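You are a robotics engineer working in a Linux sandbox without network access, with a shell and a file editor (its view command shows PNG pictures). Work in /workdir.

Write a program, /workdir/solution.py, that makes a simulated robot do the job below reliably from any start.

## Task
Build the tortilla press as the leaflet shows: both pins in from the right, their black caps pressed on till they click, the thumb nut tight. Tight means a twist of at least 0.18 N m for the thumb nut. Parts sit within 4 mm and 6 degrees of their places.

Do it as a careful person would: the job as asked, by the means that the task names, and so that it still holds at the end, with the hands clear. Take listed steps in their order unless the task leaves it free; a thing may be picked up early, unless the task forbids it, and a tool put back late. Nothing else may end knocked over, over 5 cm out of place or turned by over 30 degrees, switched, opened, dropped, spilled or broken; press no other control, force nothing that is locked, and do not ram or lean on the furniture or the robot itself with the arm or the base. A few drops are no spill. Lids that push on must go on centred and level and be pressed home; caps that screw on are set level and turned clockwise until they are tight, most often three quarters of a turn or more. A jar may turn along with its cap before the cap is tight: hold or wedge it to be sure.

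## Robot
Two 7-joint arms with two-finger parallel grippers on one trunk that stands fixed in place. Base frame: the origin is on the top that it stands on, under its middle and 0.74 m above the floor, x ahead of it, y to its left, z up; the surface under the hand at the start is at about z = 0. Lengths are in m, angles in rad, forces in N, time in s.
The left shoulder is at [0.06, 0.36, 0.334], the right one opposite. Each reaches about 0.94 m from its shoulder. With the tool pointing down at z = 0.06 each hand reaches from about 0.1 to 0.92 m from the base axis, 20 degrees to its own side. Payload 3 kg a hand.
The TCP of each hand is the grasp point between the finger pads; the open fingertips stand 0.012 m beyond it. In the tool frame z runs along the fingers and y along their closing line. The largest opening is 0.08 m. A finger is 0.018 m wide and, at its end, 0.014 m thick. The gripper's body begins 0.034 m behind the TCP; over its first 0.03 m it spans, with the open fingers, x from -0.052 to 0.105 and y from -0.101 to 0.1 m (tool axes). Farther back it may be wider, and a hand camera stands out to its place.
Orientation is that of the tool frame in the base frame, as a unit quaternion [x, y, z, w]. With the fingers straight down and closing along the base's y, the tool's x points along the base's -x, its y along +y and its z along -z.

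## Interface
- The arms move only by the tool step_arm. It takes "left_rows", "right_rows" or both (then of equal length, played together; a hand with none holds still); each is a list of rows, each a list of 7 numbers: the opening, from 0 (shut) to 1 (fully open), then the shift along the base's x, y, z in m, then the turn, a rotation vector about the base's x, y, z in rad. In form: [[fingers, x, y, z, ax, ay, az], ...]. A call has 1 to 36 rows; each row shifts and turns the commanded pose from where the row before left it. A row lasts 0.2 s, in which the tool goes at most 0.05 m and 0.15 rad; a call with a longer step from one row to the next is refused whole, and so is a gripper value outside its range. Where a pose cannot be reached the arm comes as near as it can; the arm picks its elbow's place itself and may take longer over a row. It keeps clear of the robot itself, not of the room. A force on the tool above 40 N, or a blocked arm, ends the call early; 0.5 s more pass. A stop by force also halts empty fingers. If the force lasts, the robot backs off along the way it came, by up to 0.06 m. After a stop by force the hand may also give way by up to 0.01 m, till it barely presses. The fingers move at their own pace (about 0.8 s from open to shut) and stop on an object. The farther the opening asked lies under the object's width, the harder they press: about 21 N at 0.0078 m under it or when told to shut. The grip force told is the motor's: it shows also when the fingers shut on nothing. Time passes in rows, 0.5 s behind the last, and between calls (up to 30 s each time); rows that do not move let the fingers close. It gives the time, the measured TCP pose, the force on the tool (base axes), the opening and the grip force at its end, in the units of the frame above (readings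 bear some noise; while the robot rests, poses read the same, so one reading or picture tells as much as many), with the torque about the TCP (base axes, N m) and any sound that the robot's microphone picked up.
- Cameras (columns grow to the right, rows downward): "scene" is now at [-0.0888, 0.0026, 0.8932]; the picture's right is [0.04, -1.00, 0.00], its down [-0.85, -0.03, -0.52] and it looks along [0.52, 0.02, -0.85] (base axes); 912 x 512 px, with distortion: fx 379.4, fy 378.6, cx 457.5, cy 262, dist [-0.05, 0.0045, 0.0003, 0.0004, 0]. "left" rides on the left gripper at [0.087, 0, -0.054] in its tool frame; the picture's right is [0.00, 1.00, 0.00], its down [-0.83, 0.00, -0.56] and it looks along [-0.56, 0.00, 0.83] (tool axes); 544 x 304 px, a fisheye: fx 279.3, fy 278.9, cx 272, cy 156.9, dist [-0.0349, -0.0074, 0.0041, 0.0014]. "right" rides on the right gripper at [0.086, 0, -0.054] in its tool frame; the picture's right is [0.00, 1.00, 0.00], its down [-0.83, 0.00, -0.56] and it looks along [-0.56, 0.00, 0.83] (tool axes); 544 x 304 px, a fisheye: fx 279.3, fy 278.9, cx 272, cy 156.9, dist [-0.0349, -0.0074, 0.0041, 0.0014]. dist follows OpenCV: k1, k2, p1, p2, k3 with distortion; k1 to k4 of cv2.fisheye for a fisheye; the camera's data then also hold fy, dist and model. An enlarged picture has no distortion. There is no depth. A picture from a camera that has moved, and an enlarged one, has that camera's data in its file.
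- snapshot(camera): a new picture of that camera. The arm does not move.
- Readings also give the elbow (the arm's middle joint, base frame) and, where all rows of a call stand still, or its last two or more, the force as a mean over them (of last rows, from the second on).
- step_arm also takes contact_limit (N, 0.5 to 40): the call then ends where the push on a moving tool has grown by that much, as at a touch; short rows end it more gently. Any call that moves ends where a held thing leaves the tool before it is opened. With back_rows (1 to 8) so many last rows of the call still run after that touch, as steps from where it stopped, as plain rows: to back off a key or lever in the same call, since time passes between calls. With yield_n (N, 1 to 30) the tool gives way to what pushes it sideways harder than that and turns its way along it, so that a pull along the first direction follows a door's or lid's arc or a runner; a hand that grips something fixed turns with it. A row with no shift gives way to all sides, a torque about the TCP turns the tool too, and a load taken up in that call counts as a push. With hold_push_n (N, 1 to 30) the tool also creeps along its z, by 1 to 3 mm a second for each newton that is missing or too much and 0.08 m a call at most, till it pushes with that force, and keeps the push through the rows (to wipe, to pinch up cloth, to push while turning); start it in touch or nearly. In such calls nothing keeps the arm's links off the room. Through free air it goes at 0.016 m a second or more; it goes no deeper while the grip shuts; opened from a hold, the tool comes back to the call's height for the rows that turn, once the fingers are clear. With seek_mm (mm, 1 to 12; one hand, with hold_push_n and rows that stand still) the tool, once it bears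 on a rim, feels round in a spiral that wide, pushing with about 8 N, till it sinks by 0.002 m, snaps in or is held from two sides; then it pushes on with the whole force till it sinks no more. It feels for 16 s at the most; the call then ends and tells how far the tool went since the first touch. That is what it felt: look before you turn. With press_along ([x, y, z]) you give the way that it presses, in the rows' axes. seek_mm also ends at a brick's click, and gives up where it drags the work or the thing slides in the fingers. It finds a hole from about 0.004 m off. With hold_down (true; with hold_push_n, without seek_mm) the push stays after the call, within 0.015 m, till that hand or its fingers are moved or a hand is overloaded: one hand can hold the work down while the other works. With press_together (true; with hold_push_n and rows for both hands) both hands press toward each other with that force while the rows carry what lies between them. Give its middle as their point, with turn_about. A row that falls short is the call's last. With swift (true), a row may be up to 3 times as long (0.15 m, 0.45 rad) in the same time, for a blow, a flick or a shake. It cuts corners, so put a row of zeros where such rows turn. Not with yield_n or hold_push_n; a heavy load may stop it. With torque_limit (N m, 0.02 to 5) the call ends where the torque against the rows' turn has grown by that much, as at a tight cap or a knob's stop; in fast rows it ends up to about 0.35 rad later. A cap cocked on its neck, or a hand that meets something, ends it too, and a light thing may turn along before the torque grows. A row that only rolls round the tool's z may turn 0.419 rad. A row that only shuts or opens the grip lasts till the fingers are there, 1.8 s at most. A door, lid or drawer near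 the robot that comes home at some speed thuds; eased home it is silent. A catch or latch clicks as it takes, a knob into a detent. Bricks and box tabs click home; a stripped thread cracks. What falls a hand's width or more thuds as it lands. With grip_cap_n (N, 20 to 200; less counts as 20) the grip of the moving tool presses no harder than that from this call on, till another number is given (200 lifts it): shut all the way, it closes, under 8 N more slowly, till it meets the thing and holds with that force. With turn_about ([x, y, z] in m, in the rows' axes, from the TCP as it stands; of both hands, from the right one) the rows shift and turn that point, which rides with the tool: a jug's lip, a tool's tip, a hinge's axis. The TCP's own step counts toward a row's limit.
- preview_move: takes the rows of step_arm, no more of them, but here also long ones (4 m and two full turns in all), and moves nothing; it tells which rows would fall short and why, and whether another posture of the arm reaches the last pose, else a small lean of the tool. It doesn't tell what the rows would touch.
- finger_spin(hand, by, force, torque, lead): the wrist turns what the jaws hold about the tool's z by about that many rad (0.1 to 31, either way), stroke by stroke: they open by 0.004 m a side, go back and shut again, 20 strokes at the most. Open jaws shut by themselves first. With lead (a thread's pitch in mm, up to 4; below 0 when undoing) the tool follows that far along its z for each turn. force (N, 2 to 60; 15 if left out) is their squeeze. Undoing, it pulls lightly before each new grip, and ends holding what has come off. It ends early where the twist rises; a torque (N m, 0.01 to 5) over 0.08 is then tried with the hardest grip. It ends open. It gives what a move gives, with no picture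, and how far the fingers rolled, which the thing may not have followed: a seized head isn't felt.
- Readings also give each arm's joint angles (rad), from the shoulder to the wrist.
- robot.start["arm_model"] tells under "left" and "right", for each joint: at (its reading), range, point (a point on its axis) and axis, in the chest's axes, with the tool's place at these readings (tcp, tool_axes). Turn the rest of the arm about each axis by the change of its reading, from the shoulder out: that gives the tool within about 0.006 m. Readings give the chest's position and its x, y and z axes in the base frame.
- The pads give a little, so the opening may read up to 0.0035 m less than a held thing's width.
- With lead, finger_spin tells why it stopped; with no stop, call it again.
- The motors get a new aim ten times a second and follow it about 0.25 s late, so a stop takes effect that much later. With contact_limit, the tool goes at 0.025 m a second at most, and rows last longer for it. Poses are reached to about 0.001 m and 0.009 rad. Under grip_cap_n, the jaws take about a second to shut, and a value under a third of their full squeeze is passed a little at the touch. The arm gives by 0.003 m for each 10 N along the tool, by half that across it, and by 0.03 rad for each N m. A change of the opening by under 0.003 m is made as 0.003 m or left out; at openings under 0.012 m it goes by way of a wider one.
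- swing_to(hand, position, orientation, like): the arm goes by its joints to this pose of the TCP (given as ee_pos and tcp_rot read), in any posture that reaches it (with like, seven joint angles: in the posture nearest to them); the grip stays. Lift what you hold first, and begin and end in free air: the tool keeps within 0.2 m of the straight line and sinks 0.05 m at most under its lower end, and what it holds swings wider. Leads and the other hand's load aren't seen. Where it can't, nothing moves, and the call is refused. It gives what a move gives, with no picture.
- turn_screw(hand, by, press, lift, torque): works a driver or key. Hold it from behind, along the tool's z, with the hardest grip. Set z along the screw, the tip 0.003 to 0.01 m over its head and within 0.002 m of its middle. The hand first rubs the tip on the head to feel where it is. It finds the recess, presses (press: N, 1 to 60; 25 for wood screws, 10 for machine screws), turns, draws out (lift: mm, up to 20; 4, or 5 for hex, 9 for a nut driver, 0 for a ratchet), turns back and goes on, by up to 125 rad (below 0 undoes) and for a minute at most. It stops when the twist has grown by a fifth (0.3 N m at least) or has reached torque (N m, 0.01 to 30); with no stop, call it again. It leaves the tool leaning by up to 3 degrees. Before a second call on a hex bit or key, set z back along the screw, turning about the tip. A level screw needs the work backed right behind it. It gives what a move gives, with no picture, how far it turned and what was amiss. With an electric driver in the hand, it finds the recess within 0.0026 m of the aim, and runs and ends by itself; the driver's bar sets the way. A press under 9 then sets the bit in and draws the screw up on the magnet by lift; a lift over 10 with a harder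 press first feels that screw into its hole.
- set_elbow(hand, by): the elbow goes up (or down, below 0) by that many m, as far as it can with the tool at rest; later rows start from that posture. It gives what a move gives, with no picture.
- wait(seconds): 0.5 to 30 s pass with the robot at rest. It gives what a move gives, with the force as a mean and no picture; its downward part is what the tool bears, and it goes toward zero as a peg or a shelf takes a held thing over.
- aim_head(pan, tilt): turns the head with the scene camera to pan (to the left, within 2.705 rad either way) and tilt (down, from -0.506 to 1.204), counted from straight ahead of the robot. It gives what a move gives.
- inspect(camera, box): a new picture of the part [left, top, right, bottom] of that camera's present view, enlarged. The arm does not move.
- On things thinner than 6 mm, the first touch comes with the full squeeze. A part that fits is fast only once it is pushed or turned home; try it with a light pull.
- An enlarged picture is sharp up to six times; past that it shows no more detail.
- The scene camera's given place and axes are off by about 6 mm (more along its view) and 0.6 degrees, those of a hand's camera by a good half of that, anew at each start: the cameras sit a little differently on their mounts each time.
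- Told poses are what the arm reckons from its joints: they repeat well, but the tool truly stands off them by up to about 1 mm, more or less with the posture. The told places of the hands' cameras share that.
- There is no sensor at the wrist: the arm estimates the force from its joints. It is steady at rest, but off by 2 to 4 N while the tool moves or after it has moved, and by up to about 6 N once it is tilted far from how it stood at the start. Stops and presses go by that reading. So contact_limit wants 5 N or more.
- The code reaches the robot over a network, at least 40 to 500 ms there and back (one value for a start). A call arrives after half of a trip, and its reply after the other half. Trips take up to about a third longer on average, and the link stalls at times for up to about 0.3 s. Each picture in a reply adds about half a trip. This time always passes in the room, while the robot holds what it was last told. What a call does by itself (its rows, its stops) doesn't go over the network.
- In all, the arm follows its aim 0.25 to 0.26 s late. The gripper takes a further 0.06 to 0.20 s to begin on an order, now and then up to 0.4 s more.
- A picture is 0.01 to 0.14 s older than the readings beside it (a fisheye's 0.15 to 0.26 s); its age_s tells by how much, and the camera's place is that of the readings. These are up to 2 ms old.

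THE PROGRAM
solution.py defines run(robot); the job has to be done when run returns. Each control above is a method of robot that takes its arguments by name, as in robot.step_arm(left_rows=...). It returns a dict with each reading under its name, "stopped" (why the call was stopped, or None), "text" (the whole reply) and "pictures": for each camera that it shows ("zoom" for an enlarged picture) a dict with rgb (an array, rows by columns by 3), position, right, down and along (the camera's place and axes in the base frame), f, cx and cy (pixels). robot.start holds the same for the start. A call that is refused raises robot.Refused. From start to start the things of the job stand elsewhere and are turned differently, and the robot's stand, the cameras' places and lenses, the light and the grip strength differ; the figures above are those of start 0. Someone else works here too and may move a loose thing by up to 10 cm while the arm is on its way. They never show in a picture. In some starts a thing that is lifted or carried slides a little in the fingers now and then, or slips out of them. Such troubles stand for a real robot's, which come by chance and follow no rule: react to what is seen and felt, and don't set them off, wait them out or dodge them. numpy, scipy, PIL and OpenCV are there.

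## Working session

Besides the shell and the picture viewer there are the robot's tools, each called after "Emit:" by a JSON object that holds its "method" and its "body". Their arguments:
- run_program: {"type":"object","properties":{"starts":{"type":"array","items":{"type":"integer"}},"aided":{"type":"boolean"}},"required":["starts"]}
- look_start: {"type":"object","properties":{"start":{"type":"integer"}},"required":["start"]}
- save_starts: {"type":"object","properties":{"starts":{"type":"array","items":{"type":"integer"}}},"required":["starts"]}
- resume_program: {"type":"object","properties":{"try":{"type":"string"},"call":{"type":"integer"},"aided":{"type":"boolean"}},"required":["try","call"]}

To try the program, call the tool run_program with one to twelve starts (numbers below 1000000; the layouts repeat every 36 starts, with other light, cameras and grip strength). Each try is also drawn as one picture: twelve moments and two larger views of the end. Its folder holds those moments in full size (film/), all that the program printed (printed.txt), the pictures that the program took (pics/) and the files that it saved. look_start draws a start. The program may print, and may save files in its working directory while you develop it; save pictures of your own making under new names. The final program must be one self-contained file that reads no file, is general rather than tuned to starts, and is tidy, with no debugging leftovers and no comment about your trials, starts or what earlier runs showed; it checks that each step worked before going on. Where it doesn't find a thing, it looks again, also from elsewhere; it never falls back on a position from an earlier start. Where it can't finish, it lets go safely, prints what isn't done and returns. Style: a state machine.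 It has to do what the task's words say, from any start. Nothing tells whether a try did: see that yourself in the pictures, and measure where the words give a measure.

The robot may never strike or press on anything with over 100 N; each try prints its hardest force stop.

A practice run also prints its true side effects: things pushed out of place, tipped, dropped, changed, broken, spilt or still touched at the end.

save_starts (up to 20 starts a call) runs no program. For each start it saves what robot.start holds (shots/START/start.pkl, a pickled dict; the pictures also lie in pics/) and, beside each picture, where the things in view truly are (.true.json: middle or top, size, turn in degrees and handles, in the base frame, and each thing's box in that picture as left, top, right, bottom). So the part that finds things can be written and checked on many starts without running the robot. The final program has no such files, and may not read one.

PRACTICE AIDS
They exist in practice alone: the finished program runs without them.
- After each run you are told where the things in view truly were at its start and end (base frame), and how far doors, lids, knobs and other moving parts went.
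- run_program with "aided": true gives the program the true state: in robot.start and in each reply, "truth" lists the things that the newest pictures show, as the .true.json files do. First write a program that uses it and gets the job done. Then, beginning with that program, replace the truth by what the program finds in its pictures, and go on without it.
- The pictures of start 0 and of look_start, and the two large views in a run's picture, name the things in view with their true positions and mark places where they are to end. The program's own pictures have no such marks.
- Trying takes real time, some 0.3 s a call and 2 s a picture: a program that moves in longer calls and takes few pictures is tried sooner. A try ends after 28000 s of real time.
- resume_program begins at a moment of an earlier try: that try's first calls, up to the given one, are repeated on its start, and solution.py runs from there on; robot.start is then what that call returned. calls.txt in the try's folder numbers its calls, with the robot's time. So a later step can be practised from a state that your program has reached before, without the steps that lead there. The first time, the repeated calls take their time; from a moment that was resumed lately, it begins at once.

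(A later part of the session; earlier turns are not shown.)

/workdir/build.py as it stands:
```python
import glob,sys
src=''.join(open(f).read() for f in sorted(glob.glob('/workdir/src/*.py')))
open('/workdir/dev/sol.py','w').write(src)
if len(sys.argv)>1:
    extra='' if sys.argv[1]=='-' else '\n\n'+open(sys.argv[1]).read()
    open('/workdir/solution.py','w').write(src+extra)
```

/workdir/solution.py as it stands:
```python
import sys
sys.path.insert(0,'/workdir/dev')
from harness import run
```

Emit:
{"method": "run_program", "body": {"starts": [110,111,112,113,114,115,116,141]}}

```text
start 110: the program ran to its end; ended at 1286 s after 711 calls; force stops 0; side effects: none; picture: runs/050_start110/film.png
truly, at the start (base frame, m): short post middle [0.64, -0.148, 0.029], turned -14.0 degrees; tall post middle [0.585, -0.211, 0.058], turned 92.0 degrees; short post middle [0.645, -0.318, 0.029], turned 10.0 degrees; tall post middle [0.583, -0.151, 0.058], turned 92.0 degrees; press plate middle [0.432, -0.268, 0.027], turned -174.0 degrees; dowel middle [0.333, 0.186, 0.024], turned 67.0 degrees; dowel middle [0.297, 0.357, 0.018], turned -55.0 degrees; pressure block middle [0.435, 0.254, 0.013], turned 90.0 degrees; press lever middle [0.5, 0.29, 0.038], turned -180.0 degrees; red grip middle [0.344, 0.266, 0.021], turned -25.0 degrees; long pin middle [0.62, 0.288, 0.022], turned 78.0 degrees; short pin middle [0.565, 0.256, 0.022], turned 87.0 degrees; thumb nut middle [0.314, 0.432, 0.009], turned -75.0 degrees; pin cap middle [0.645, -0.279, 0.015], turned 92.0 degrees; pin cap middle [0.608, -0.09, 0.009], turned 10.0 degrees; pin board middle [0.49, 0.284, 0.012], turned 90.0 degrees
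truly, at the end (base frame, m): short post middle [0.582, 0.092, 0.037], turned 90.0 degrees; tall post middle [0.383, 0.001, 0.064], turned 90.0 degrees; short post middle [0.583, -0.044, 0.037], turned 90.0 degrees; tall post middle [0.383, 0.048, 0.064], turned 90.0 degrees; press plate middle [0.505, 0.024, 0.053], turned 90.0 degrees; dowel middle [0.489, 0.062, 0.076], turned 54.0 degrees; dowel middle [0.489, -0.014, 0.076], turned 129.0 degrees; pressure block middle [0.489, 0.024, 0.081], turned -90.0 degrees; press lever middle [0.488, 0.024, 0.12], turned 90.0 degrees; red grip middle [0.59, 0.024, 0.125], turned -38.0 degrees; long pin middle [0.582, 0.023, 0.042], turned 85.0 degrees; short pin middle [0.384, 0.025, 0.099], turned 180.0 degrees; thumb nut middle [0.59, 0.024, 0.145], turned 160.0 degrees; pin cap middle [0.383, -0.02, 0.099], turned 0.0 degrees; pin cap middle [0.583, -0.067, 0.042], turned -180.0 degrees; pin board middle [0.49, 0.284, 0.012], turned 90.0 degrees
built 15

start 111: the program ran to its end; ended at 1483 s after 726 calls; force stops 0; side effects: none; picture: runs/050_start111/film.png
truly, at the start (base frame, m): short post middle [0.636, -0.338, 0.019], turned 108.0 degrees; tall post middle [0.569, -0.2, 0.058], turned 89.0 degrees; short post middle [0.568, -0.26, 0.031], turned 89.0 degrees; tall post middle [0.571, -0.14, 0.058], turned 89.0 degrees; press plate middle [0.427, -0.26, 0.027], turned -37.0 degrees; dowel middle [0.428, 0.156, 0.024], turned 33.0 degrees; dowel middle [0.335, 0.241, 0.024], turned -144.0 degrees; pressure block middle [0.435, 0.254, 0.013], turned 90.0 degrees; press lever middle [0.5, 0.29, 0.038], turned 180.0 degrees; red grip middle [0.306, 0.333, 0.013], turned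 -93.0 degrees; long pin middle [0.62, 0.288, 0.022], turned 79.0 degrees; short pin middle [0.565, 0.256, 0.022], turned 87.0 degrees; thumb nut middle [0.321, 0.378, 0.011], turned -179.0 degrees; pin cap middle [0.639, -0.234, 0.015], turned 94.0 degrees; pin cap middle [0.63, -0.082, 0.009], turned -175.0 degrees; pin board middle [0.49, 0.284, 0.012], turned 90.0 degrees
truly, at the end (base frame, m): short post middle [0.582, -0.044, 0.037], turned -90.0 degrees; tall post middle [0.382, 0.001, 0.064], turned 90.0 degrees; short post middle [0.582, 0.092, 0.037], turned 90.0 degrees; tall post middle [0.382, 0.048, 0.064], turned 90.0 degrees; press plate middle [0.504, 0.024, 0.053], turned 90.0 degrees; dowel middle [0.488, 0.062, 0.076], turned 76.0 degrees; dowel middle [0.488, -0.014, 0.076], turned -36.0 degrees; pressure block middle [0.489, 0.024, 0.081], turned 90.0 degrees; press lever middle [0.486, 0.025, 0.12], turned 90.0 degrees; red grip middle [0.588, 0.025, 0.125], turned -82.0 degrees; long pin middle [0.582, 0.024, 0.042], turned 86.0 degrees; short pin middle [0.382, 0.025, 0.099], turned 4.0 degrees; thumb nut middle [0.588, 0.025, 0.146], turned -39.0 degrees; pin cap middle [0.382, -0.02, 0.099], turned 0.0 degrees; pin cap middle [0.582, -0.067, 0.042], turned 0.0 degrees; pin board middle [0.49, 0.284, 0.012], turned 90.0 degrees
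Trouble: the red grip is not where it was
built 15

start 112: the program ran to its end; ended at 1314 s after 653 calls; force stops 0; side effects: none; picture: runs/050_start112/film.png
truly, at the start (base frame, m): short post middle [0.649, -0.151, 0.029], turned 116.0 degrees; tall post middle [0.577, -0.222, 0.058], turned 89.0 degrees; short post middle [0.631, -0.292, 0.029], turned -52.0 degrees; tall post middle [0.579, -0.162, 0.058], turned 89.0 degrees; press plate middle [0.424, -0.34, 0.027], turned -143.0 degrees; dowel middle [0.339, 0.279, 0.024], turned -128.0 degrees; dowel middle [0.328, 0.221, 0.024], turned 34.0 degrees; pressure block middle [0.429, 0.197, 0.013], turned -58.0 degrees; press lever middle [0.5, 0.29, 0.038], turned -180.0 degrees; red grip middle [0.44, 0.278, 0.021], turned -3.0 degrees; long pin middle [0.62, 0.288, 0.022], turned 75.0 degrees; short pin middle [0.565, 0.256, 0.022], turned 86.0 degrees; thumb nut middle [0.369, 0.431, 0.01], turned 7.0 degrees; pin cap middle [0.652, -0.337, 0.015], turned -67.0 degrees; pin cap middle [0.65, -0.212, 0.015], turned -47.0 degrees; post board middle [0.496, -0.25, 0.013], turned 89.0 degrees
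truly, at the end (base frame, m): short post middle [0.582, 0.092, 0.037], turned 90.0 degrees; tall post middle [0.382, 0.001, 0.064], turned 90.0 degrees; short post middle [0.582, -0.044, 0.037], turned -90.0 degrees; tall post middle [0.382, 0.048, 0.064], turned 90.0 degrees; press plate middle [0.504, 0.025, 0.053], turned 90.0 degrees; dowel middle [0.488, -0.013, 0.076], turned -35.0 degrees; dowel middle [0.488, 0.063, 0.076], turned -127.0 degrees; pressure block middle [0.489, 0.024, 0.081], turned -90.0 degrees; press lever middle [0.485, 0.025, 0.12], turned 90.0 degrees; red grip middle [0.588, 0.025, 0.125], turned -36.0 degrees; long pin middle [0.582, 0.023, 0.042], turned 84.0 degrees; short pin middle [0.382, 0.024, 0.099], turned 165.0 degrees; thumb nut middle [0.588, 0.025, 0.146], turned -85.0 degrees; pin cap middle [0.582, -0.067, 0.042], turned -180.0 degrees; pin cap middle [0.382, -0.02, 0.099], turned 0.0 degrees; pin board middle [0.49, 0.284, 0.012], turned 90.0 degrees
Trouble: the cap of the short pin is not where it was
built 15

start 113: the program ran to its end; ended at 1374 s after 701 calls; force stops 0; side effects: none; picture: runs/050_start113/film.png
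truly, at the start (base frame, m): short post middle [0.622, -0.363, 0.019], turned 83.0 degrees; tall post middle [0.573, -0.238, 0.058], turned 87.0 degrees; short post middle [0.662, -0.144, 0.029], turned 85.0 degrees; tall post middle [0.576, -0.178, 0.058], turned 87.0 degrees; press plate middle [0.43, -0.259, 0.027], turned 87.0 degrees; dowel middle [0.285, 0.265, 0.018], turned -30.0 degrees; dowel middle [0.367, 0.155, 0.024], turned -17.0 degrees; pressure block middle [0.446, 0.203, 0.013], turned 77.0 degrees; press lever middle [0.5, 0.29, 0.038], turned -180.0 degrees; red grip middle [0.337, 0.369, 0.021], turned -9.0 degrees; long pin middle [0.62, 0.288, 0.022], turned 68.0 degrees; short pin middle [0.565, 0.256, 0.022], turned 85.0 degrees; thumb nut middle [0.286, 0.449, 0.006], turned -42.0 degrees; pin cap middle [0.67, -0.355, 0.009], turned 90.0 degrees; pin cap middle [0.627, -0.199, 0.015], turned -100.0 degrees; press base middle [0.48, 0.024, 0.016], turned 90.0 degrees
truly, at the end (base frame, m): short post middle [0.582, -0.044, 0.037], turned -90.0 degrees; tall post middle [0.382, 0.001, 0.064], turned 90.0 degrees; short post middle [0.582, 0.092, 0.037], turned 90.0 degrees; tall post middle [0.382, 0.048, 0.064], turned 90.0 degrees; press plate middle [0.504, 0.023, 0.053], turned 90.0 degrees; dowel middle [0.488, -0.015, 0.076], turned 78.0 degrees; dowel middle [0.488, 0.062, 0.076], turned 2.0 degrees; pressure block middle [0.488, 0.023, 0.081], turned 90.0 degrees; press lever middle [0.486, 0.024, 0.12], turned 90.0 degrees; red grip middle [0.588, 0.024, 0.125], turned -150.0 degrees; long pin middle [0.582, 0.024, 0.042], turned 84.0 degrees; short pin middle [0.382, 0.024, 0.099], turned 3.0 degrees; thumb nut middle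 [0.588, 0.024, 0.146], turned 139.0 degrees; pin cap middle [0.582, -0.067, 0.042], turned 0.0 degrees; pin cap middle [0.382, -0.021, 0.099], turned 180.0 degrees; pin board middle [0.49, 0.284, 0.012], turned 90.0 degrees
Trouble: the right arm was stopped on its way: stopped (right hand): the held thing left the tool; the commanded pose is now the measured one
built 15

start 114: the program ran to its end; ended at 2152 s after 1142 calls; force stops 0; side effects: none; picture: runs/050_start114/film.png
truly, at the start (base frame, m): short post middle [0.729, -0.196, 0.012], turned -155.0 degrees; tall post middle [0.569, -0.206, 0.058], turned 93.0 degrees; short post middle [0.656, -0.039, 0.012], turned 77.0 degrees; tall post middle [0.566, -0.146, 0.058], turned 93.0 degrees; press plate middle [0.379, -0.308, 0.027], turned -79.0 degrees; dowel middle [0.21, 0.264, 0.018], turned 42.0 degrees; dowel middle [0.367, 0.285, 0.024], turned 14.0 degrees; pressure block middle [0.366, 0.147, 0.013], turned -179.0 degrees; press lever middle [0.5, 0.29, 0.038], turned 180.0 degrees; red grip middle [0.26, 0.283, 0.015], turned -82.0 degrees; long pin middle [0.62, 0.288, 0.022], turned 85.0 degrees; short pin middle [0.565, 0.256, 0.022], turned 89.0 degrees; thumb nut middle [0.33, 0.391, 0.012], turned 143.0 degrees; pin cap middle [0.618, -0.207, 0.015], turned 52.0 degrees; pin cap middle [0.635, -0.156, 0.015], turned 66.0 degrees; pin board middle [0.49, 0.284, 0.012], turned 90.0 degrees
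truly, at the end (base frame, m): short post middle [0.583, -0.039, 0.037], turned -90.0 degrees; tall post middle [0.383, 0.003, 0.064], turned 91.0 degrees; short post middle [0.582, 0.097, 0.037], turned -90.0 degrees; tall post middle [0.382, 0.05, 0.064], turned 91.0 degrees; press plate middle [0.504, 0.03, 0.053], turned 90.0 degrees; dowel middle [0.488, -0.008, 0.076], turned -49.0 degrees; dowel middle [0.488, 0.068, 0.076], turned -104.0 degrees; pressure block middle [0.488, 0.03, 0.081], turned -89.0 degrees; press lever middle [0.487, 0.028, 0.12], turned 90.0 degrees; red grip middle [0.589, 0.028, 0.125], turned 113.0 degrees; long pin middle [0.582, 0.029, 0.042], turned 79.0 degrees; short pin middle [0.383, 0.028, 0.099], turned 5.0 degrees; thumb nut middle [0.59, 0.028, 0.146], turned -87.0 degrees; pin cap middle [0.583, -0.062, 0.042], turned -180.0 degrees; pin cap middle [0.384, -0.017, 0.099], turned -179.0 degrees; pin board middle [0.49, 0.284, 0.012], turned 90.0 degrees
Trouble: the right dowel has to be brought in another way
Trouble: the right dowel does not go in
Trouble: the left arm was stopped on its way: stopped (left hand): the held thing left the tool; the commanded pose is now the measured one
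Trouble: swing_to was refused: it found no way there; nothing moved
Trouble: the left hand fell short: stopped in row 5 (left hand): the held thing left the tool; the commanded pose is now the measured one
built 15

start 115: the program ran to its end; ended at 1232 s after 658 calls; force stops 0; side effects: none; picture: runs/050_start115/film.png
truly, at the start (base frame, m): short post middle [0.615, -0.291, 0.029], turned -166.0 degrees; tall post middle [0.565, -0.188, 0.058], turned 95.0 degrees; short post middle [0.625, -0.16, 0.029], turned 90.0 degrees; tall post middle [0.56, -0.128, 0.058], turned 95.0 degrees; press plate middle [0.357, -0.288, 0.027], turned 97.0 degrees; dowel middle [0.201, 0.277, 0.018], turned 152.0 degrees; dowel middle [0.442, 0.183, 0.024], turned 144.0 degrees; pressure block middle [0.437, 0.289, 0.013], turned 94.0 degrees; press lever middle [0.5, 0.29, 0.038], turned 180.0 degrees; red grip middle [0.342, 0.316, 0.021], turned 125.0 degrees; long pin middle [0.62, 0.288, 0.022], turned 70.0 degrees; short pin middle [0.565, 0.256, 0.022], turned 85.0 degrees; thumb nut middle [0.277, 0.377, 0.006], turned -77.0 degrees; pin cap middle [0.612, -0.367, 0.009], turned 2.0 degrees; pin cap middle [0.644, -0.217, 0.015], turned -87.0 degrees; pin board middle [0.49, 0.284, 0.012], turned 90.0 degrees
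truly, at the end (base frame, m): short post middle [0.582, -0.044, 0.037], turned -90.0 degrees; tall post middle [0.382, 0.001, 0.064], turned 90.0 degrees; short post middle [0.582, 0.092, 0.037], turned 90.0 degrees; tall post middle [0.382, 0.048, 0.064], turned 90.0 degrees; press plate middle [0.504, 0.023, 0.053], turned 90.0 degrees; dowel middle [0.488, -0.015, 0.076], turned 28.0 degrees; dowel middle [0.488, 0.061, 0.076], turned 144.0 degrees; pressure block middle [0.489, 0.024, 0.081], turned 90.0 degrees; press lever middle [0.486, 0.026, 0.12], turned 90.0 degrees; red grip middle [0.588, 0.026, 0.125], turned 2.0 degrees; long pin middle [0.583, 0.025, 0.042], turned 82.0 degrees; short pin middle [0.382, 0.025, 0.099], turned 4.0 degrees; thumb nut middle [0.589, 0.026, 0.146], turned 108.0 degrees; pin cap middle [0.583, -0.065, 0.042], turned 0.0 degrees; pin cap middle [0.382, -0.02, 0.099], turned 0.0 degrees; pin board middle [0.49, 0.284, 0.012], turned 90.0 degrees
built 15

start 116: the program ran to its end; ended at 1254 s after 681 calls; force stops 0; side effects: none; picture: runs/050_start116/film.png
truly, at the start (base frame, m): short post middle [0.72, -0.362, 0.012], turned 165.0 degrees; tall post middle [0.57, -0.196, 0.058], turned 90.0 degrees; short post middle [0.483, -0.14, 0.029], turned -160.0 degrees; tall post middle [0.57, -0.136, 0.058], turned 90.0 degrees; press plate middle [0.388, -0.316, 0.027], turned -42.0 degrees; dowel middle [0.398, 0.269, 0.024], turned 89.0 degrees; dowel middle [0.264, 0.271, 0.018], turned 121.0 degrees; pressure block middle [0.435, 0.254, 0.013], turned 90.0 degrees; press lever middle [0.5, 0.29, 0.038], turned -180.0 degrees; red grip middle [0.408, 0.153, 0.021], turned 159.0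 degrees; long pin middle [0.62, 0.288, 0.022], turned 67.0 degrees; short pin middle [0.565, 0.256, 0.022], turned 84.0 degrees; thumb nut middle [0.276, 0.442, 0.006], turned -45.0 degrees; pin cap middle [0.609, -0.303, 0.015], turned -142.0 degrees; pin cap middle [0.675, -0.195, 0.009], turned -99.0 degrees; pin board middle [0.49, 0.284, 0.012], turned 90.0 degrees
truly, at the end (base frame, m): short post middle [0.582, -0.044, 0.037], turned -90.0 degrees; tall post middle [0.382, 0.001, 0.064], turned 90.0 degrees; short post middle [0.582, 0.092, 0.037], turned -90.0 degrees; tall post middle [0.382, 0.048, 0.064], turned 90.0 degrees; press plate middle [0.504, 0.023, 0.053], turned 90.0 degrees; dowel middle [0.488, 0.061, 0.076], turned 57.0 degrees; dowel middle [0.488, -0.014, 0.076], turned 151.0 degrees; pressure block middle [0.488, 0.023, 0.081], turned 90.0 degrees; press lever middle [0.486, 0.025, 0.12], turned 90.0 degrees; red grip middle [0.589, 0.025, 0.125], turned 149.0 degrees; long pin middle [0.582, 0.024, 0.042], turned 86.0 degrees; short pin middle [0.382, 0.025, 0.099], turned -180.0 degrees; thumb nut middle [0.589, 0.025, 0.146], turned 132.0 degrees; pin cap middle [0.382, -0.02, 0.099], turned 0.0 degrees; pin cap middle [0.582, -0.066, 0.042], turned -180.0 degrees; pin board middle [0.49, 0.284, 0.012], turned 90.0 degrees
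Trouble: the cap of the long pin has to be brought in another way
built 15

start 141: the program ran to its end; ended at 1243 s after 666 calls; force stops 0; side effects: none; picture: runs/050_start141/film.png
truly, at the start (base frame, m): short post middle [0.587, -0.334, 0.029], turned -70.0 degrees; tall post middle [0.632, -0.194, 0.058], turned 91.0 degrees; short post middle [0.537, -0.347, 0.029], turned -71.0 degrees; tall post middle [0.631, -0.134, 0.058], turned 91.0 degrees; press plate middle [0.491, -0.227, 0.027], turned 91.0 degrees; dowel middle [0.444, 0.27, 0.024], turned -159.0 degrees; dowel middle [0.421, 0.333, 0.024], turned -65.0 degrees; pressure block middle [0.494, 0.254, 0.013], turned 87.0 degrees; press lever middle [0.561, 0.287, 0.038], turned 177.0 degrees; red grip middle [0.377, 0.324, 0.018], turned -50.0 degrees; long pin middle [0.68, 0.279, 0.022], turned 66.0 degrees; short pin middle [0.624, 0.25, 0.022], turned 82.0 degrees; thumb nut middle [0.349, 0.393, 0.006], turned 61.0 degrees; pin cap middle [0.689, -0.328, 0.015], turned 115.0 degrees; pin cap middle [0.709, -0.174, 0.015], turned -98.0 degrees; pin board middle [0.55, 0.282, 0.012], turned 87.0 degrees
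truly, at the end (base frame, m): short post middle [0.632, 0.092, 0.037], turned -90.0 degrees; tall post middle [0.432, 0.001, 0.064], turned 90.0 degrees; short post middle [0.632, -0.044, 0.037], turned 90.0 degrees; tall post middle [0.432, 0.048, 0.064], turned 90.0 degrees; press plate middle [0.554, 0.024, 0.053], turned 90.0 degrees; dowel middle [0.539, 0.062, 0.076], turned -167.0 degrees; dowel middle [0.539, -0.014, 0.076], turned -95.0 degrees; pressure block middle [0.539, 0.023, 0.081], turned 90.0 degrees; press lever middle [0.537, 0.024, 0.12], turned 90.0 degrees; red grip middle [0.639, 0.025, 0.125], turned 147.0 degrees; long pin middle [0.632, 0.023, 0.042], turned 87.0 degrees; short pin middle [0.432, 0.024, 0.099], turned 180.0 degrees; thumb nut middle [0.639, 0.024, 0.146], turned -99.0 degrees; pin cap middle [0.632, -0.067, 0.042], turned -180.0 degrees; pin cap middle [0.432, -0.021, 0.099], turned 180.0 degrees; pin board middle [0.55, 0.282, 0.012], turned 87.0 degrees
built 15
```

```bash
cd /workdir; grep -E "^== .*(choose|search|set_aside|drag|find_press)|PRINT|STOP|plan |find |register" runs/050_start114/log.txt | awk '/register/{split($0,a,"at "); if (a[2]!=last) {match($0,/d \[[^]]*\]/); d=substr($0,RSTART+3,RLENGTH-4); split(d,q," "); if (q[1]^2+q[2]^2>2) print}; last=a[2]; next} {print}' | cut -c1-175 | sed -n 1,120p
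```

```text
   find 3s leaflet 0.71 [296  22   0]  
   find 49s pin board 0.84 [491 284   0] | post board 0.78 [ 491 -242    0]  
   find 155s long pin 0.94 [621 288  22] | short pin 0.93 [565 256  23] | tall post 1.16 [ 570 -207   67] | tall post 1.15 [ 567 -147   68] | plate 0.85 [ 380 -309   17] | lev
   find 8s  MISSING ['cap'] leads cap 0.47 [ 621 -205   14] cap 0.42 [ 574 -324   33] cap 0.38 [ 614 -200    8]
   find 0s  MISSING ['cap'] leads
   find 0s cap 0.75 [ 618 -207   16]  
== #67 choose [left tall post] real 377 cpu 78
   plan tall post [ 566.6 -146.9   66.9] 1s right 0.2 g 0.0 (1, 1, 0, 0) pick 0.1/0 place 0.1/0  
== #90 choose [right tall post] real 452 cpu 90
   plan tall post [ 570.  -207.    66.9] 1s right 0.2 g 0.0 (0, 1, 0, 0) pick 0.1/0 place 0.1/0  
== #113 choose [left short post] real 502 cpu 92
   plan short post [659.6 -30.1  12. ] 1s left 2.6 g 0.3 (0, 1, 60, 0) pick 1.3/30 place 1.0/60  
  #133 t214 l 7r [  0.    0.  -22.8] {'contact_limit': 8} -> [583.  100.4  64.8] F[ 3.2 -0.3  0.5] w25.8 G33 STOP
  #134 t215 l 9r [  0.    0.  -15.6] {'contact_limit': 12} -> [583.  100.4  64.7] F[4.7 1.1 0. ] w25.8 G34 STOP
   register 0.83 27/36 266/314 d [ 0.8  3.2 -0.3] [ 0.  -0.   0.7] at [481.6  28.2  -0.3] head [0.2 0.9 0. ]
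== #139 choose [right short post] real 638 cpu 101
   plan short post [ 739.  -193.4   12. ] 12s right 3.8 g 0.1 (2, 1, 90, 0) pick 0.2/0 place 0.3/0  [470.  -20.   43.7]
  #156 t291 r 4r [  0.    0.  -44.5] {'contact_limit': 8} -> [470.3 -11.3  48.7] F[-0.3 -2.1  2.4] w45.6 G33 STOP
== #158 choose [right short post] real 736 cpu 123
   plan short post [470.  -19.8  44.2] 2s right 1.8 g 0.4 (0, 1, 50, 0) pick 0.6/40 place 0.8/50  
   register 0.84 0/0 324/381 d [-1.3 -0.9  0.4] [0. 0. 0.] at [480.3  27.3   0.1] head [-0.5  0.1 -0.3]
  #179 t327 r 7r [  0.    0.  -22.1] {'contact_limit': 8} -> [584.3 -45.4  74.4] F[ 0.  -0.4  5.3] w25.5 G34 STOP
  #180 t328 r 10r [  0.    0.  -18.1] {'contact_limit': 12} -> [584.1 -45.7  74. ] F[-1.5  0.   4.6] w25.5 G33 STOP
  #181 t331 r 2r [0. 0. 0.] {'press_along': [0.0002636519421109443, 0.00021739499527899102, -0.999999941613533], 'hold_push_n': 12, 'seek_mm': 4} -> [583.7 -46.   58.2] F[-1.2
== #185 choose [plate] real 809 cpu 129
   plan plate [ 379.9 -308.5   15.9] 1s right 3.6 g 0.6 (0, -1, 0, 0) pick 1.3/0 place 1.7/0  
== #212 choose [long pin] real 913 cpu 148
   plan long pin [621.1 288.2  21.9] 1s left 1.5 g 0.0 (0, 1, 280, 0) pick 0.2/10 place 1.3/10  
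   register 0.79 10/15 515/650 d [ 0.4  1.4 -0.6] [ 0. -0.  0.] at [481.5  27.7  -0.1] head [0.2 0.5 0.1]
== #243 choose [cap of the long pin] real 993 cpu 157
   plan cap [ 636.2 -156.2   14.9] 10s right 5.0 g 0.7 (0, 1, 0, 0) pick 0.3/0 place 0.5/0  [430.  -35.   61.7]
   plan cap [ 618.5 -206.9   14.9] 8s right 5.0 g 0.7 (0, 1, 0, 0) pick 0.3/0 place 0.5/0  [430.  -35.   61.7]
== #263 choose [cap of the long pin] real 1059 cpu 174
   plan cap [430.  -34.7  61.4] 3s right 3.0 g 0.9 (0, 1, 310, 0) pick 1.6/50 place 0.5/40  
   register 0.79 75/98 530/667 d [-0.7 -2.  -0.4] [-0.  0. -0.] at [480.3  26.3   0.2] head [-0.6 -0.7 -0.3]
== #300 choose [left dowel] real 1165 cpu 180
   plan dowel [367.4 285.   23.9] 2s left 1.8 g 0.7 (0, 1, 10, 0) pick 0.4/10 place 0.6/10  
   register 0.77 113/142 424/552 d [1.3 1.2 0.4] [-0. -0. -0.] at [481.7  27.6   0.1] head [0.5 0.7 0.1]
  #325 t585 l 7r [  0.    0.  -22.8] {'contact_limit': 8} -> [489.8  66.   91.2] F[1.5 0.  1.9] w9.2 G33 STOP
== #329 choose [right dowel] real 1227 cpu 186
   plan dowel [210.1 263.6  18. ] 119s right 10.5 g 1.3 (0, 1, 20, 0) pick 7.1/29 place 0.2/20 askew 
PRINT Trouble: the right dowel has to be brought in another way
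  #361 t674 r 8r [  0.    0.  -25.9] {'contact_limit': 8} -> [491.  -11.4 114.7] F[-1.1 -2.6  1.5] w8.8 G33 STOP
  #362 t675 r 14r [  0.    0.  -29.1] {'contact_limit': 12} -> [491.  -11.2 114.7] F[-0.8 -2.6  0.8] w8.8 G34 STOP
PRINT Trouble: the right dowel does not go in
  #374 t706 r 7r [  0.    0.  -23.6] {'contact_limit': 8} -> [490.7  -9.3 112.8] F[ 0.3 -1.9  3.1] w8.8 G33 STOP
  #375 t708 r 12r [  0.    0.  -24.5] {'contact_limit': 12} -> [491.3  -9.  112.6] F[ 1.  -2.4  2.7] w8.8 G33 STOP
  #376 t721 r 2r [0. 0. 0.] {'press_along': [0.0007559242885955667, 0.0006131120683399597, -0.9999995263359187], 'hold_push_n': 12, 'seek_mm': 4} -> [486.8  -8.9  98.5] F[-0.4
   register 0.68 90/116 514/773 d [-0.9  1.1 -0.1] [ 0.  -0.   0.2] at [479.6  27.6   0.4] head [-1.   0.4 -0.4]
== #384 choose [pressure block] real 1557 cpu 301
   plan block [366.4 146.7  12.9] 3s left 4.7 g 0.9 (0, 1, 0, -1) pick 3.1/0 place 0.7/0  
  #399 t761 l swing_to  -> [325.6 152.4 143.7] F[1.1 0.4 0.2] w0.0 G26 STOP
PRINT Trouble: the left arm was stopped on its way: stopped (left hand): the held thing left the tool; the commanded pose is now the measured one
== #399 search [pressure block] real 1595 cpu 305
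   find 1s  MISSING ['block'] leads block 0.47 [329 137  34] block 0.40 [339 136  44] block 0.40 [353 136  32]
   find 4s  MISSING ['block'] leads block 0.38 [408 129  13] block 0.38 [446 129   7] block 0.37 [437 130  15]
   find 1s  MISSING ['block'] leads block 0.46 [320 140  18] block 0.44 [334 137  39] block 0.42 [335 137  32]
   find 1s  MISSING ['block'] leads block 0.22 [299 226  30] block 0.22 [309 178   8] block 0.22 [295 243  45]
   find 1s  MISSING ['block'] leads block 0.44 [320 144  20] block 0.37 [319 135  20] block 0.36 [319 139  19]
   find 3s block 0.91 [320 137  38]  
== #428 choose [pressure block] real 1659 cpu 316
   plan block [319.6 136.8  38. ] 1s left 2.2 g 1.0 (0, 1, 10, -1) pick 0.7/18 place 0.5/10  
   register 0.71 249/315 278/421 d [ 1.5 -0.3 -0.6] [-0.   0.  -0.1] at [481.2  27.3  -0.2] head [-0.1  0.2 -0.2]
== #451 choose [lever] real 1718 cpu 320
   plan lever [500.7 289.6  16.9] 2s left 1.3 g 0.0 (0, 1, 0, 0) pick 0.6/0 place 0.6/0  
  #471 t876 l 9r [  0.    0.  -30.5] {'contact_limit': 8} -> [509.3  28.8 102.9] F[ 1.  -1.4  0.2] w21.8 G33 STOP
== #475 choose [short pin] real 1774 cpu 325
   plan short pin [565.4 256.   21.9] 1s left 0.4 g 0.0 (0, 1, 90, 0) pick 0.2/0 place 0.3/0  
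== #504 choose [cap of the short pin] real 1840 cpu 329
   plan cap [ 636.2 -156.2   14.9] 2s right 2.9 g 0.8 (0, 1, 340, 0) pick 0.8/20 place 1.3/70  
== #540 choose [red grip] real 1940 cpu 336
   plan red grip [260.8 283.   15. ] 2s left 3.2 g 0.1 (0, 1, 10, 0) pick 2.9/10 place 0.2/10  
PRINT Trouble: swing_to was refused: it found no way there; nothing moved
== #551 search [red grip] real 1957 cpu 339
== #557 choose [red grip] real 1971 cpu 339
   plan red grip [261.1 282.5  15.4] 3s right 3.8 g 0.0 (0, 1, 340, 0) pick 3.5/20 place 0.3/20  
== #584 choose [thumb nut] real 2046 cpu 353
   plan thumb nut [330.3 391.3  11.9] 2s left 2.4 g 1.4 (0, 1, 10, 0) pick 0.8/10 place 0.2/10  
  #596 t1088 l 5r [ 0.  0. 44.]  -> [327.9 389.9  66.7] F[ 1.2 -0.1 -0.6] w0.0 G26 STOP
PRINT Trouble: the left hand fell short: stopped in row 5 (left hand): the held thing left the tool; the commanded pose is now the measured one
== #596 search [thumb nut] real 2073 cpu 355
   find 0s thumb nut 0.92 [291 392   6]  
== #602 choose [thumb nut] real 2089 cpu 356
   plan thumb nut [290.9 392.4   6.3] 2s left 3.3 g 1.1 (0, 1, 10, 0) pick 2.1/11 place 0.1/10  
== #951 choose [thumb nut] real 3448 cpu 365
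   plan thumb nut [590.7  28.3 145.5] 8s right 4.6 g 0.1 (0, 1, 110, 0) pick 1.4/70 place 0.4/20  [680.  -40.   13.3]
  #969 t1786 r 4r [  0.    0.  -44.5] {'contact_limit': 8} -> [680.8 -39.6  18.7] F[-1.8 -3.7  2. ] w26.9 G33 STOP
== #971 choose [thumb nut] real 3512 cpu 375
   plan thumb nut [679.4 -40.4  14.3] 0s right 2.5 g 0.3 (0, 1, 280, 0) pick 0.5/10 place 1.6/80  
   register 0.69 117/194 899/1279 d [-1.5 -0.2  1. ] [ 0. -0.  0.] at [480.5  27.1   0.5] head [-0.4  0.1  0. ]
```

```bash
cd /workdir && python3 build.py - && python3 dev/unused.py && python3 -c "import ast;ast.parse(open('solution.py').read())" && wc solution.py && grep -nE "open\(|import |pickle|truth|print\(|sleep|TODO|debug" solution.py; grep -nE "^\s*#|  # " solution.py | cut -c1-120; grep -niE "trial|earlier run|start [0-9]|layout" solution.py; awk 'length>120' solution.py | wc -l; cp solution.py final_051.py; cp -r src src_051
```

```text
undefined set()
  3240  19947 164462 solution.py
7:import itertools
8:from collections import Counter, namedtuple
9:from functools import cache, cached_property, partial
11:import cv2
12:import numpy as np
13:from scipy.sparse.csgraph import dijkstra
14:from scipy.spatial import cKDTree
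15:from scipy.spatial.transform import Rotation
1851:                    print('Another viewpoint is tried:', trouble)
2693:            print('Not done:', ', '.join(step.name for step in STEPS[len(self.built):]))
2700:            print('Trouble:', trouble)
3170:        print(f'The {step.name} is not seen in its place')
3228:        print('The press is not where it was')
22:# ---------------------------------------------------------------- geometry
342:# ---------------------------------------------------------------- the kit
592:# ---------------------------------------------------------------- fitting models to pictures
861:# ---------------------------------------------------------------- finding things
1407:# ---------------------------------------------------------------- the arm's own geometry
1518:# ---------------------------------------------------------------- cameras and arms
1626:    # -------- moving
1711:    # -------- planning
1823:    # -------- looking
1898:# ---------------------------------------------------------------- planning how to take and to place
2323:# ---------------------------------------------------------------- surveying the table
2502:# ---------------------------------------------------------------- close looks
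2655:# ---------------------------------------------------------------- the job
2729:    # -------- finding and taking a part
2832:    # -------- putting it in
2981:    # -------- pins, caps and the nut
3116:    # -------- checking
3188:    # -------- when something has gone wrong
0
```

```bash
cd /workdir && cat src/60_motion.py | sed -n 1,140p | grep -nE "Refused|def command" ; grep -n "Refused" -B8 -A10 src/60_motion.py | head -60; grep -n "^class Trouble" -A3 solution.py
```

```text
113:    def command(self, control, **arguments):
117:        except self.cell.robot.Refused as refusal:
109-        return Solids.join([links, self.model.column, hand_solids(width).moved(pose)])
110-
111-    # -------- moving
112-
113-    def command(self, control, **arguments):
114-        """Call one of the robot's controls; tells why it stopped early, if it did."""
115-        try:
116-            self.cell.readings = reply = getattr(self.cell.robot, control)(**arguments)
117:        except self.cell.robot.Refused as refusal:
118-            raise Refusal(f'{control} was refused: {refusal}') from None
119-        self.cell.sounds += str(reply.get('heard', ''))
120-        for arm in self.cell.arms:
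121-            if arm.load:
122-                arm.load.thing.pose = arm.pose @ arm.load.grasp
123-        if reply['stopped']:
124-            self.other.aim = self.other.pose
125-        return reply['stopped']
126-
127-    def move(self, goal, pace=30 * MM, settle=0, **options):
1529:class Trouble(Exception):
1530-    """A step did not work out as meant."""
1531-
1532-
```

```bash
cd /workdir && grep -l Traceback runs/0[45]*/log.txt | tail -5; grep -h -A0 "Error" runs/04*/log.txt runs/05*/log.txt | sort | uniq -c | head; grep -lE "Warning" runs/04[7-9]*/printed.txt runs/05*/printed.txt | head; sed -n 1518,1625p solution.py
```

```text
# ---------------------------------------------------------------- cameras and arms

FULL_OPENING = 0.08
ROW_DIGITS = 4
ROOMY = 30 * MM
PALE_WOOD = 0.16, -0.31, 4.72
SEEDS = np.array([(0, 0.2, 0, 2, 0, 1, 0)] * 2 + [(-0.64 * side, 0.2, 0.8 * side, 2, 0, 1, 0) for side in (1, -1)]
                 + [(0, 0.3, 0, 2.8, 2.6 * side, 0.1, 0) for side in (1, -1)])
Load = namedtuple('Load', 'thing grasp down')


class Trouble(Exception):
    """A step did not work out as meant."""


class Refusal(Trouble):
    """The robot would not make a move."""


class Camera:
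    """One of the robot's cameras, with the estimate of how it truly sits."""

    def __init__(self, name, picture, carrier, shift, rotation):
        self.name, self.fisheye = name, picture.get('model') == 'fisheye'
        self.lens = np.array([[picture['f'], 0, picture['cx']], [0, picture['fy'], picture['cy']], [0, 0, 1]])
        self.dist, self.size = np.array(picture['dist']), np.array(picture['rgb'].shape[1::-1])
        self.seat = inverse(carrier) @ told_pose(picture)
        self.mount = Estimate(shift=(shift, shift, 2 * shift), rotation=rotation)
        self.white = np.array(PALE_WOOD, np.float32)

    def pose(self, carrier):
        return carrier @ self.seat @ self.mount.pose

    def pixels(self, carrier, points):
        local = apply(inverse(self.pose(carrier)), points)
        local[:, 2] = np.maximum(local[:, 2], 0.3 * np.linalg.norm(local, axis=1))
        project = cv2.fisheye.projectPoints if self.fisheye else cv2.projectPoints
        return project(local[:, None], np.zeros(3), np.zeros(3), self.lens, self.dist)[0][:, 0]

    def sees(self, carrier, point, screen):
        pixel = self.pixels(carrier, point[None])[0]
        inside = (np.abs(pixel - self.size / 2) < self.size / 2 - 8).all()
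        return inside and not screen.hide(point[None], self.pose(carrier)[:3, 3])[0]

    def box(self, carrier, points):
        """The part of the picture that holds the points, or that is nearest to them."""
        pixels = np.clip(self.pixels(carrier, points), 0, self.size)
        half = np.maximum(np.ptp(pixels, axis=0) / 2, self.size / 14)
        middle = np.clip((pixels.min(0) + pixels.max(0)) / 2, half, self.size - half)
        return np.r_[middle - half, middle + half].tolist()


class Arm:
    """One arm: its readings, its motions and the planning of free paths."""

    def __init__(self, cell, name):
        self.cell, self.name = cell, name
        start = cell.readings
        chest = frame(start['chest position'], Rotation.from_matrix(np.array(start['chest axes']).T).as_matrix())
        self.model = Kinematics(start['arm_model'][name], chest)
        self.side = np.sign(self.model.points[0, 1])
        self.camera = Camera(name, start['pictures'][name], self.pose, 2.5 * MM, 0.35 * DEG)
        self.aim, self.opening, self.load, self.exits = self.pose, FULL_OPENING, None, []
        self.berth = frame((0.42, 0.36 * self.side, 0.42), turn(np.pi * Y))
        self.berth_posture = self.postures(self.berth[None], ENVELOPE)[0][0]
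        self.parked = self.solids_at(self.berth_posture, self.berth, FULL_OPENING)

    def reading(self, key):
        return np.array(self.cell.readings[f'{self.name}_{key}'])

    @property
    def pose(self):
        return frame(self.reading('ee_pos'), Rotation.from_quat(self.reading('tcp_rot')).as_matrix())

    @property
    def posture(self):
        return self.reading('joint angles')

    @property
    def width(self):
        return float(self.reading('gripper_width'))

    @property
    def empty(self):
        """Whether the fingers have shut on nothing."""
        return self.width < 2.5 * MM

    @property
    def force(self):
        return self.reading('ft_force')

    @property
    def twist(self):
        return self.reading('wrist_torque')[2]

    @property
    def other(self):
        return next(arm for arm in self.cell.arms if arm is not self)

    @property
    def solids(self):
        return self.solids_at(self.posture, self.pose, self.width)

    def solids_at(self, posture, pose, width):
        balls = self.model.balls(posture)[0]
        links = Solids([frame(b) for b in balls], np.repeat(self.model.radii, 3), np.ones(len(balls)))
        return Solids.join([links, self.model.column, hand_solids(width).moved(pose)])
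```

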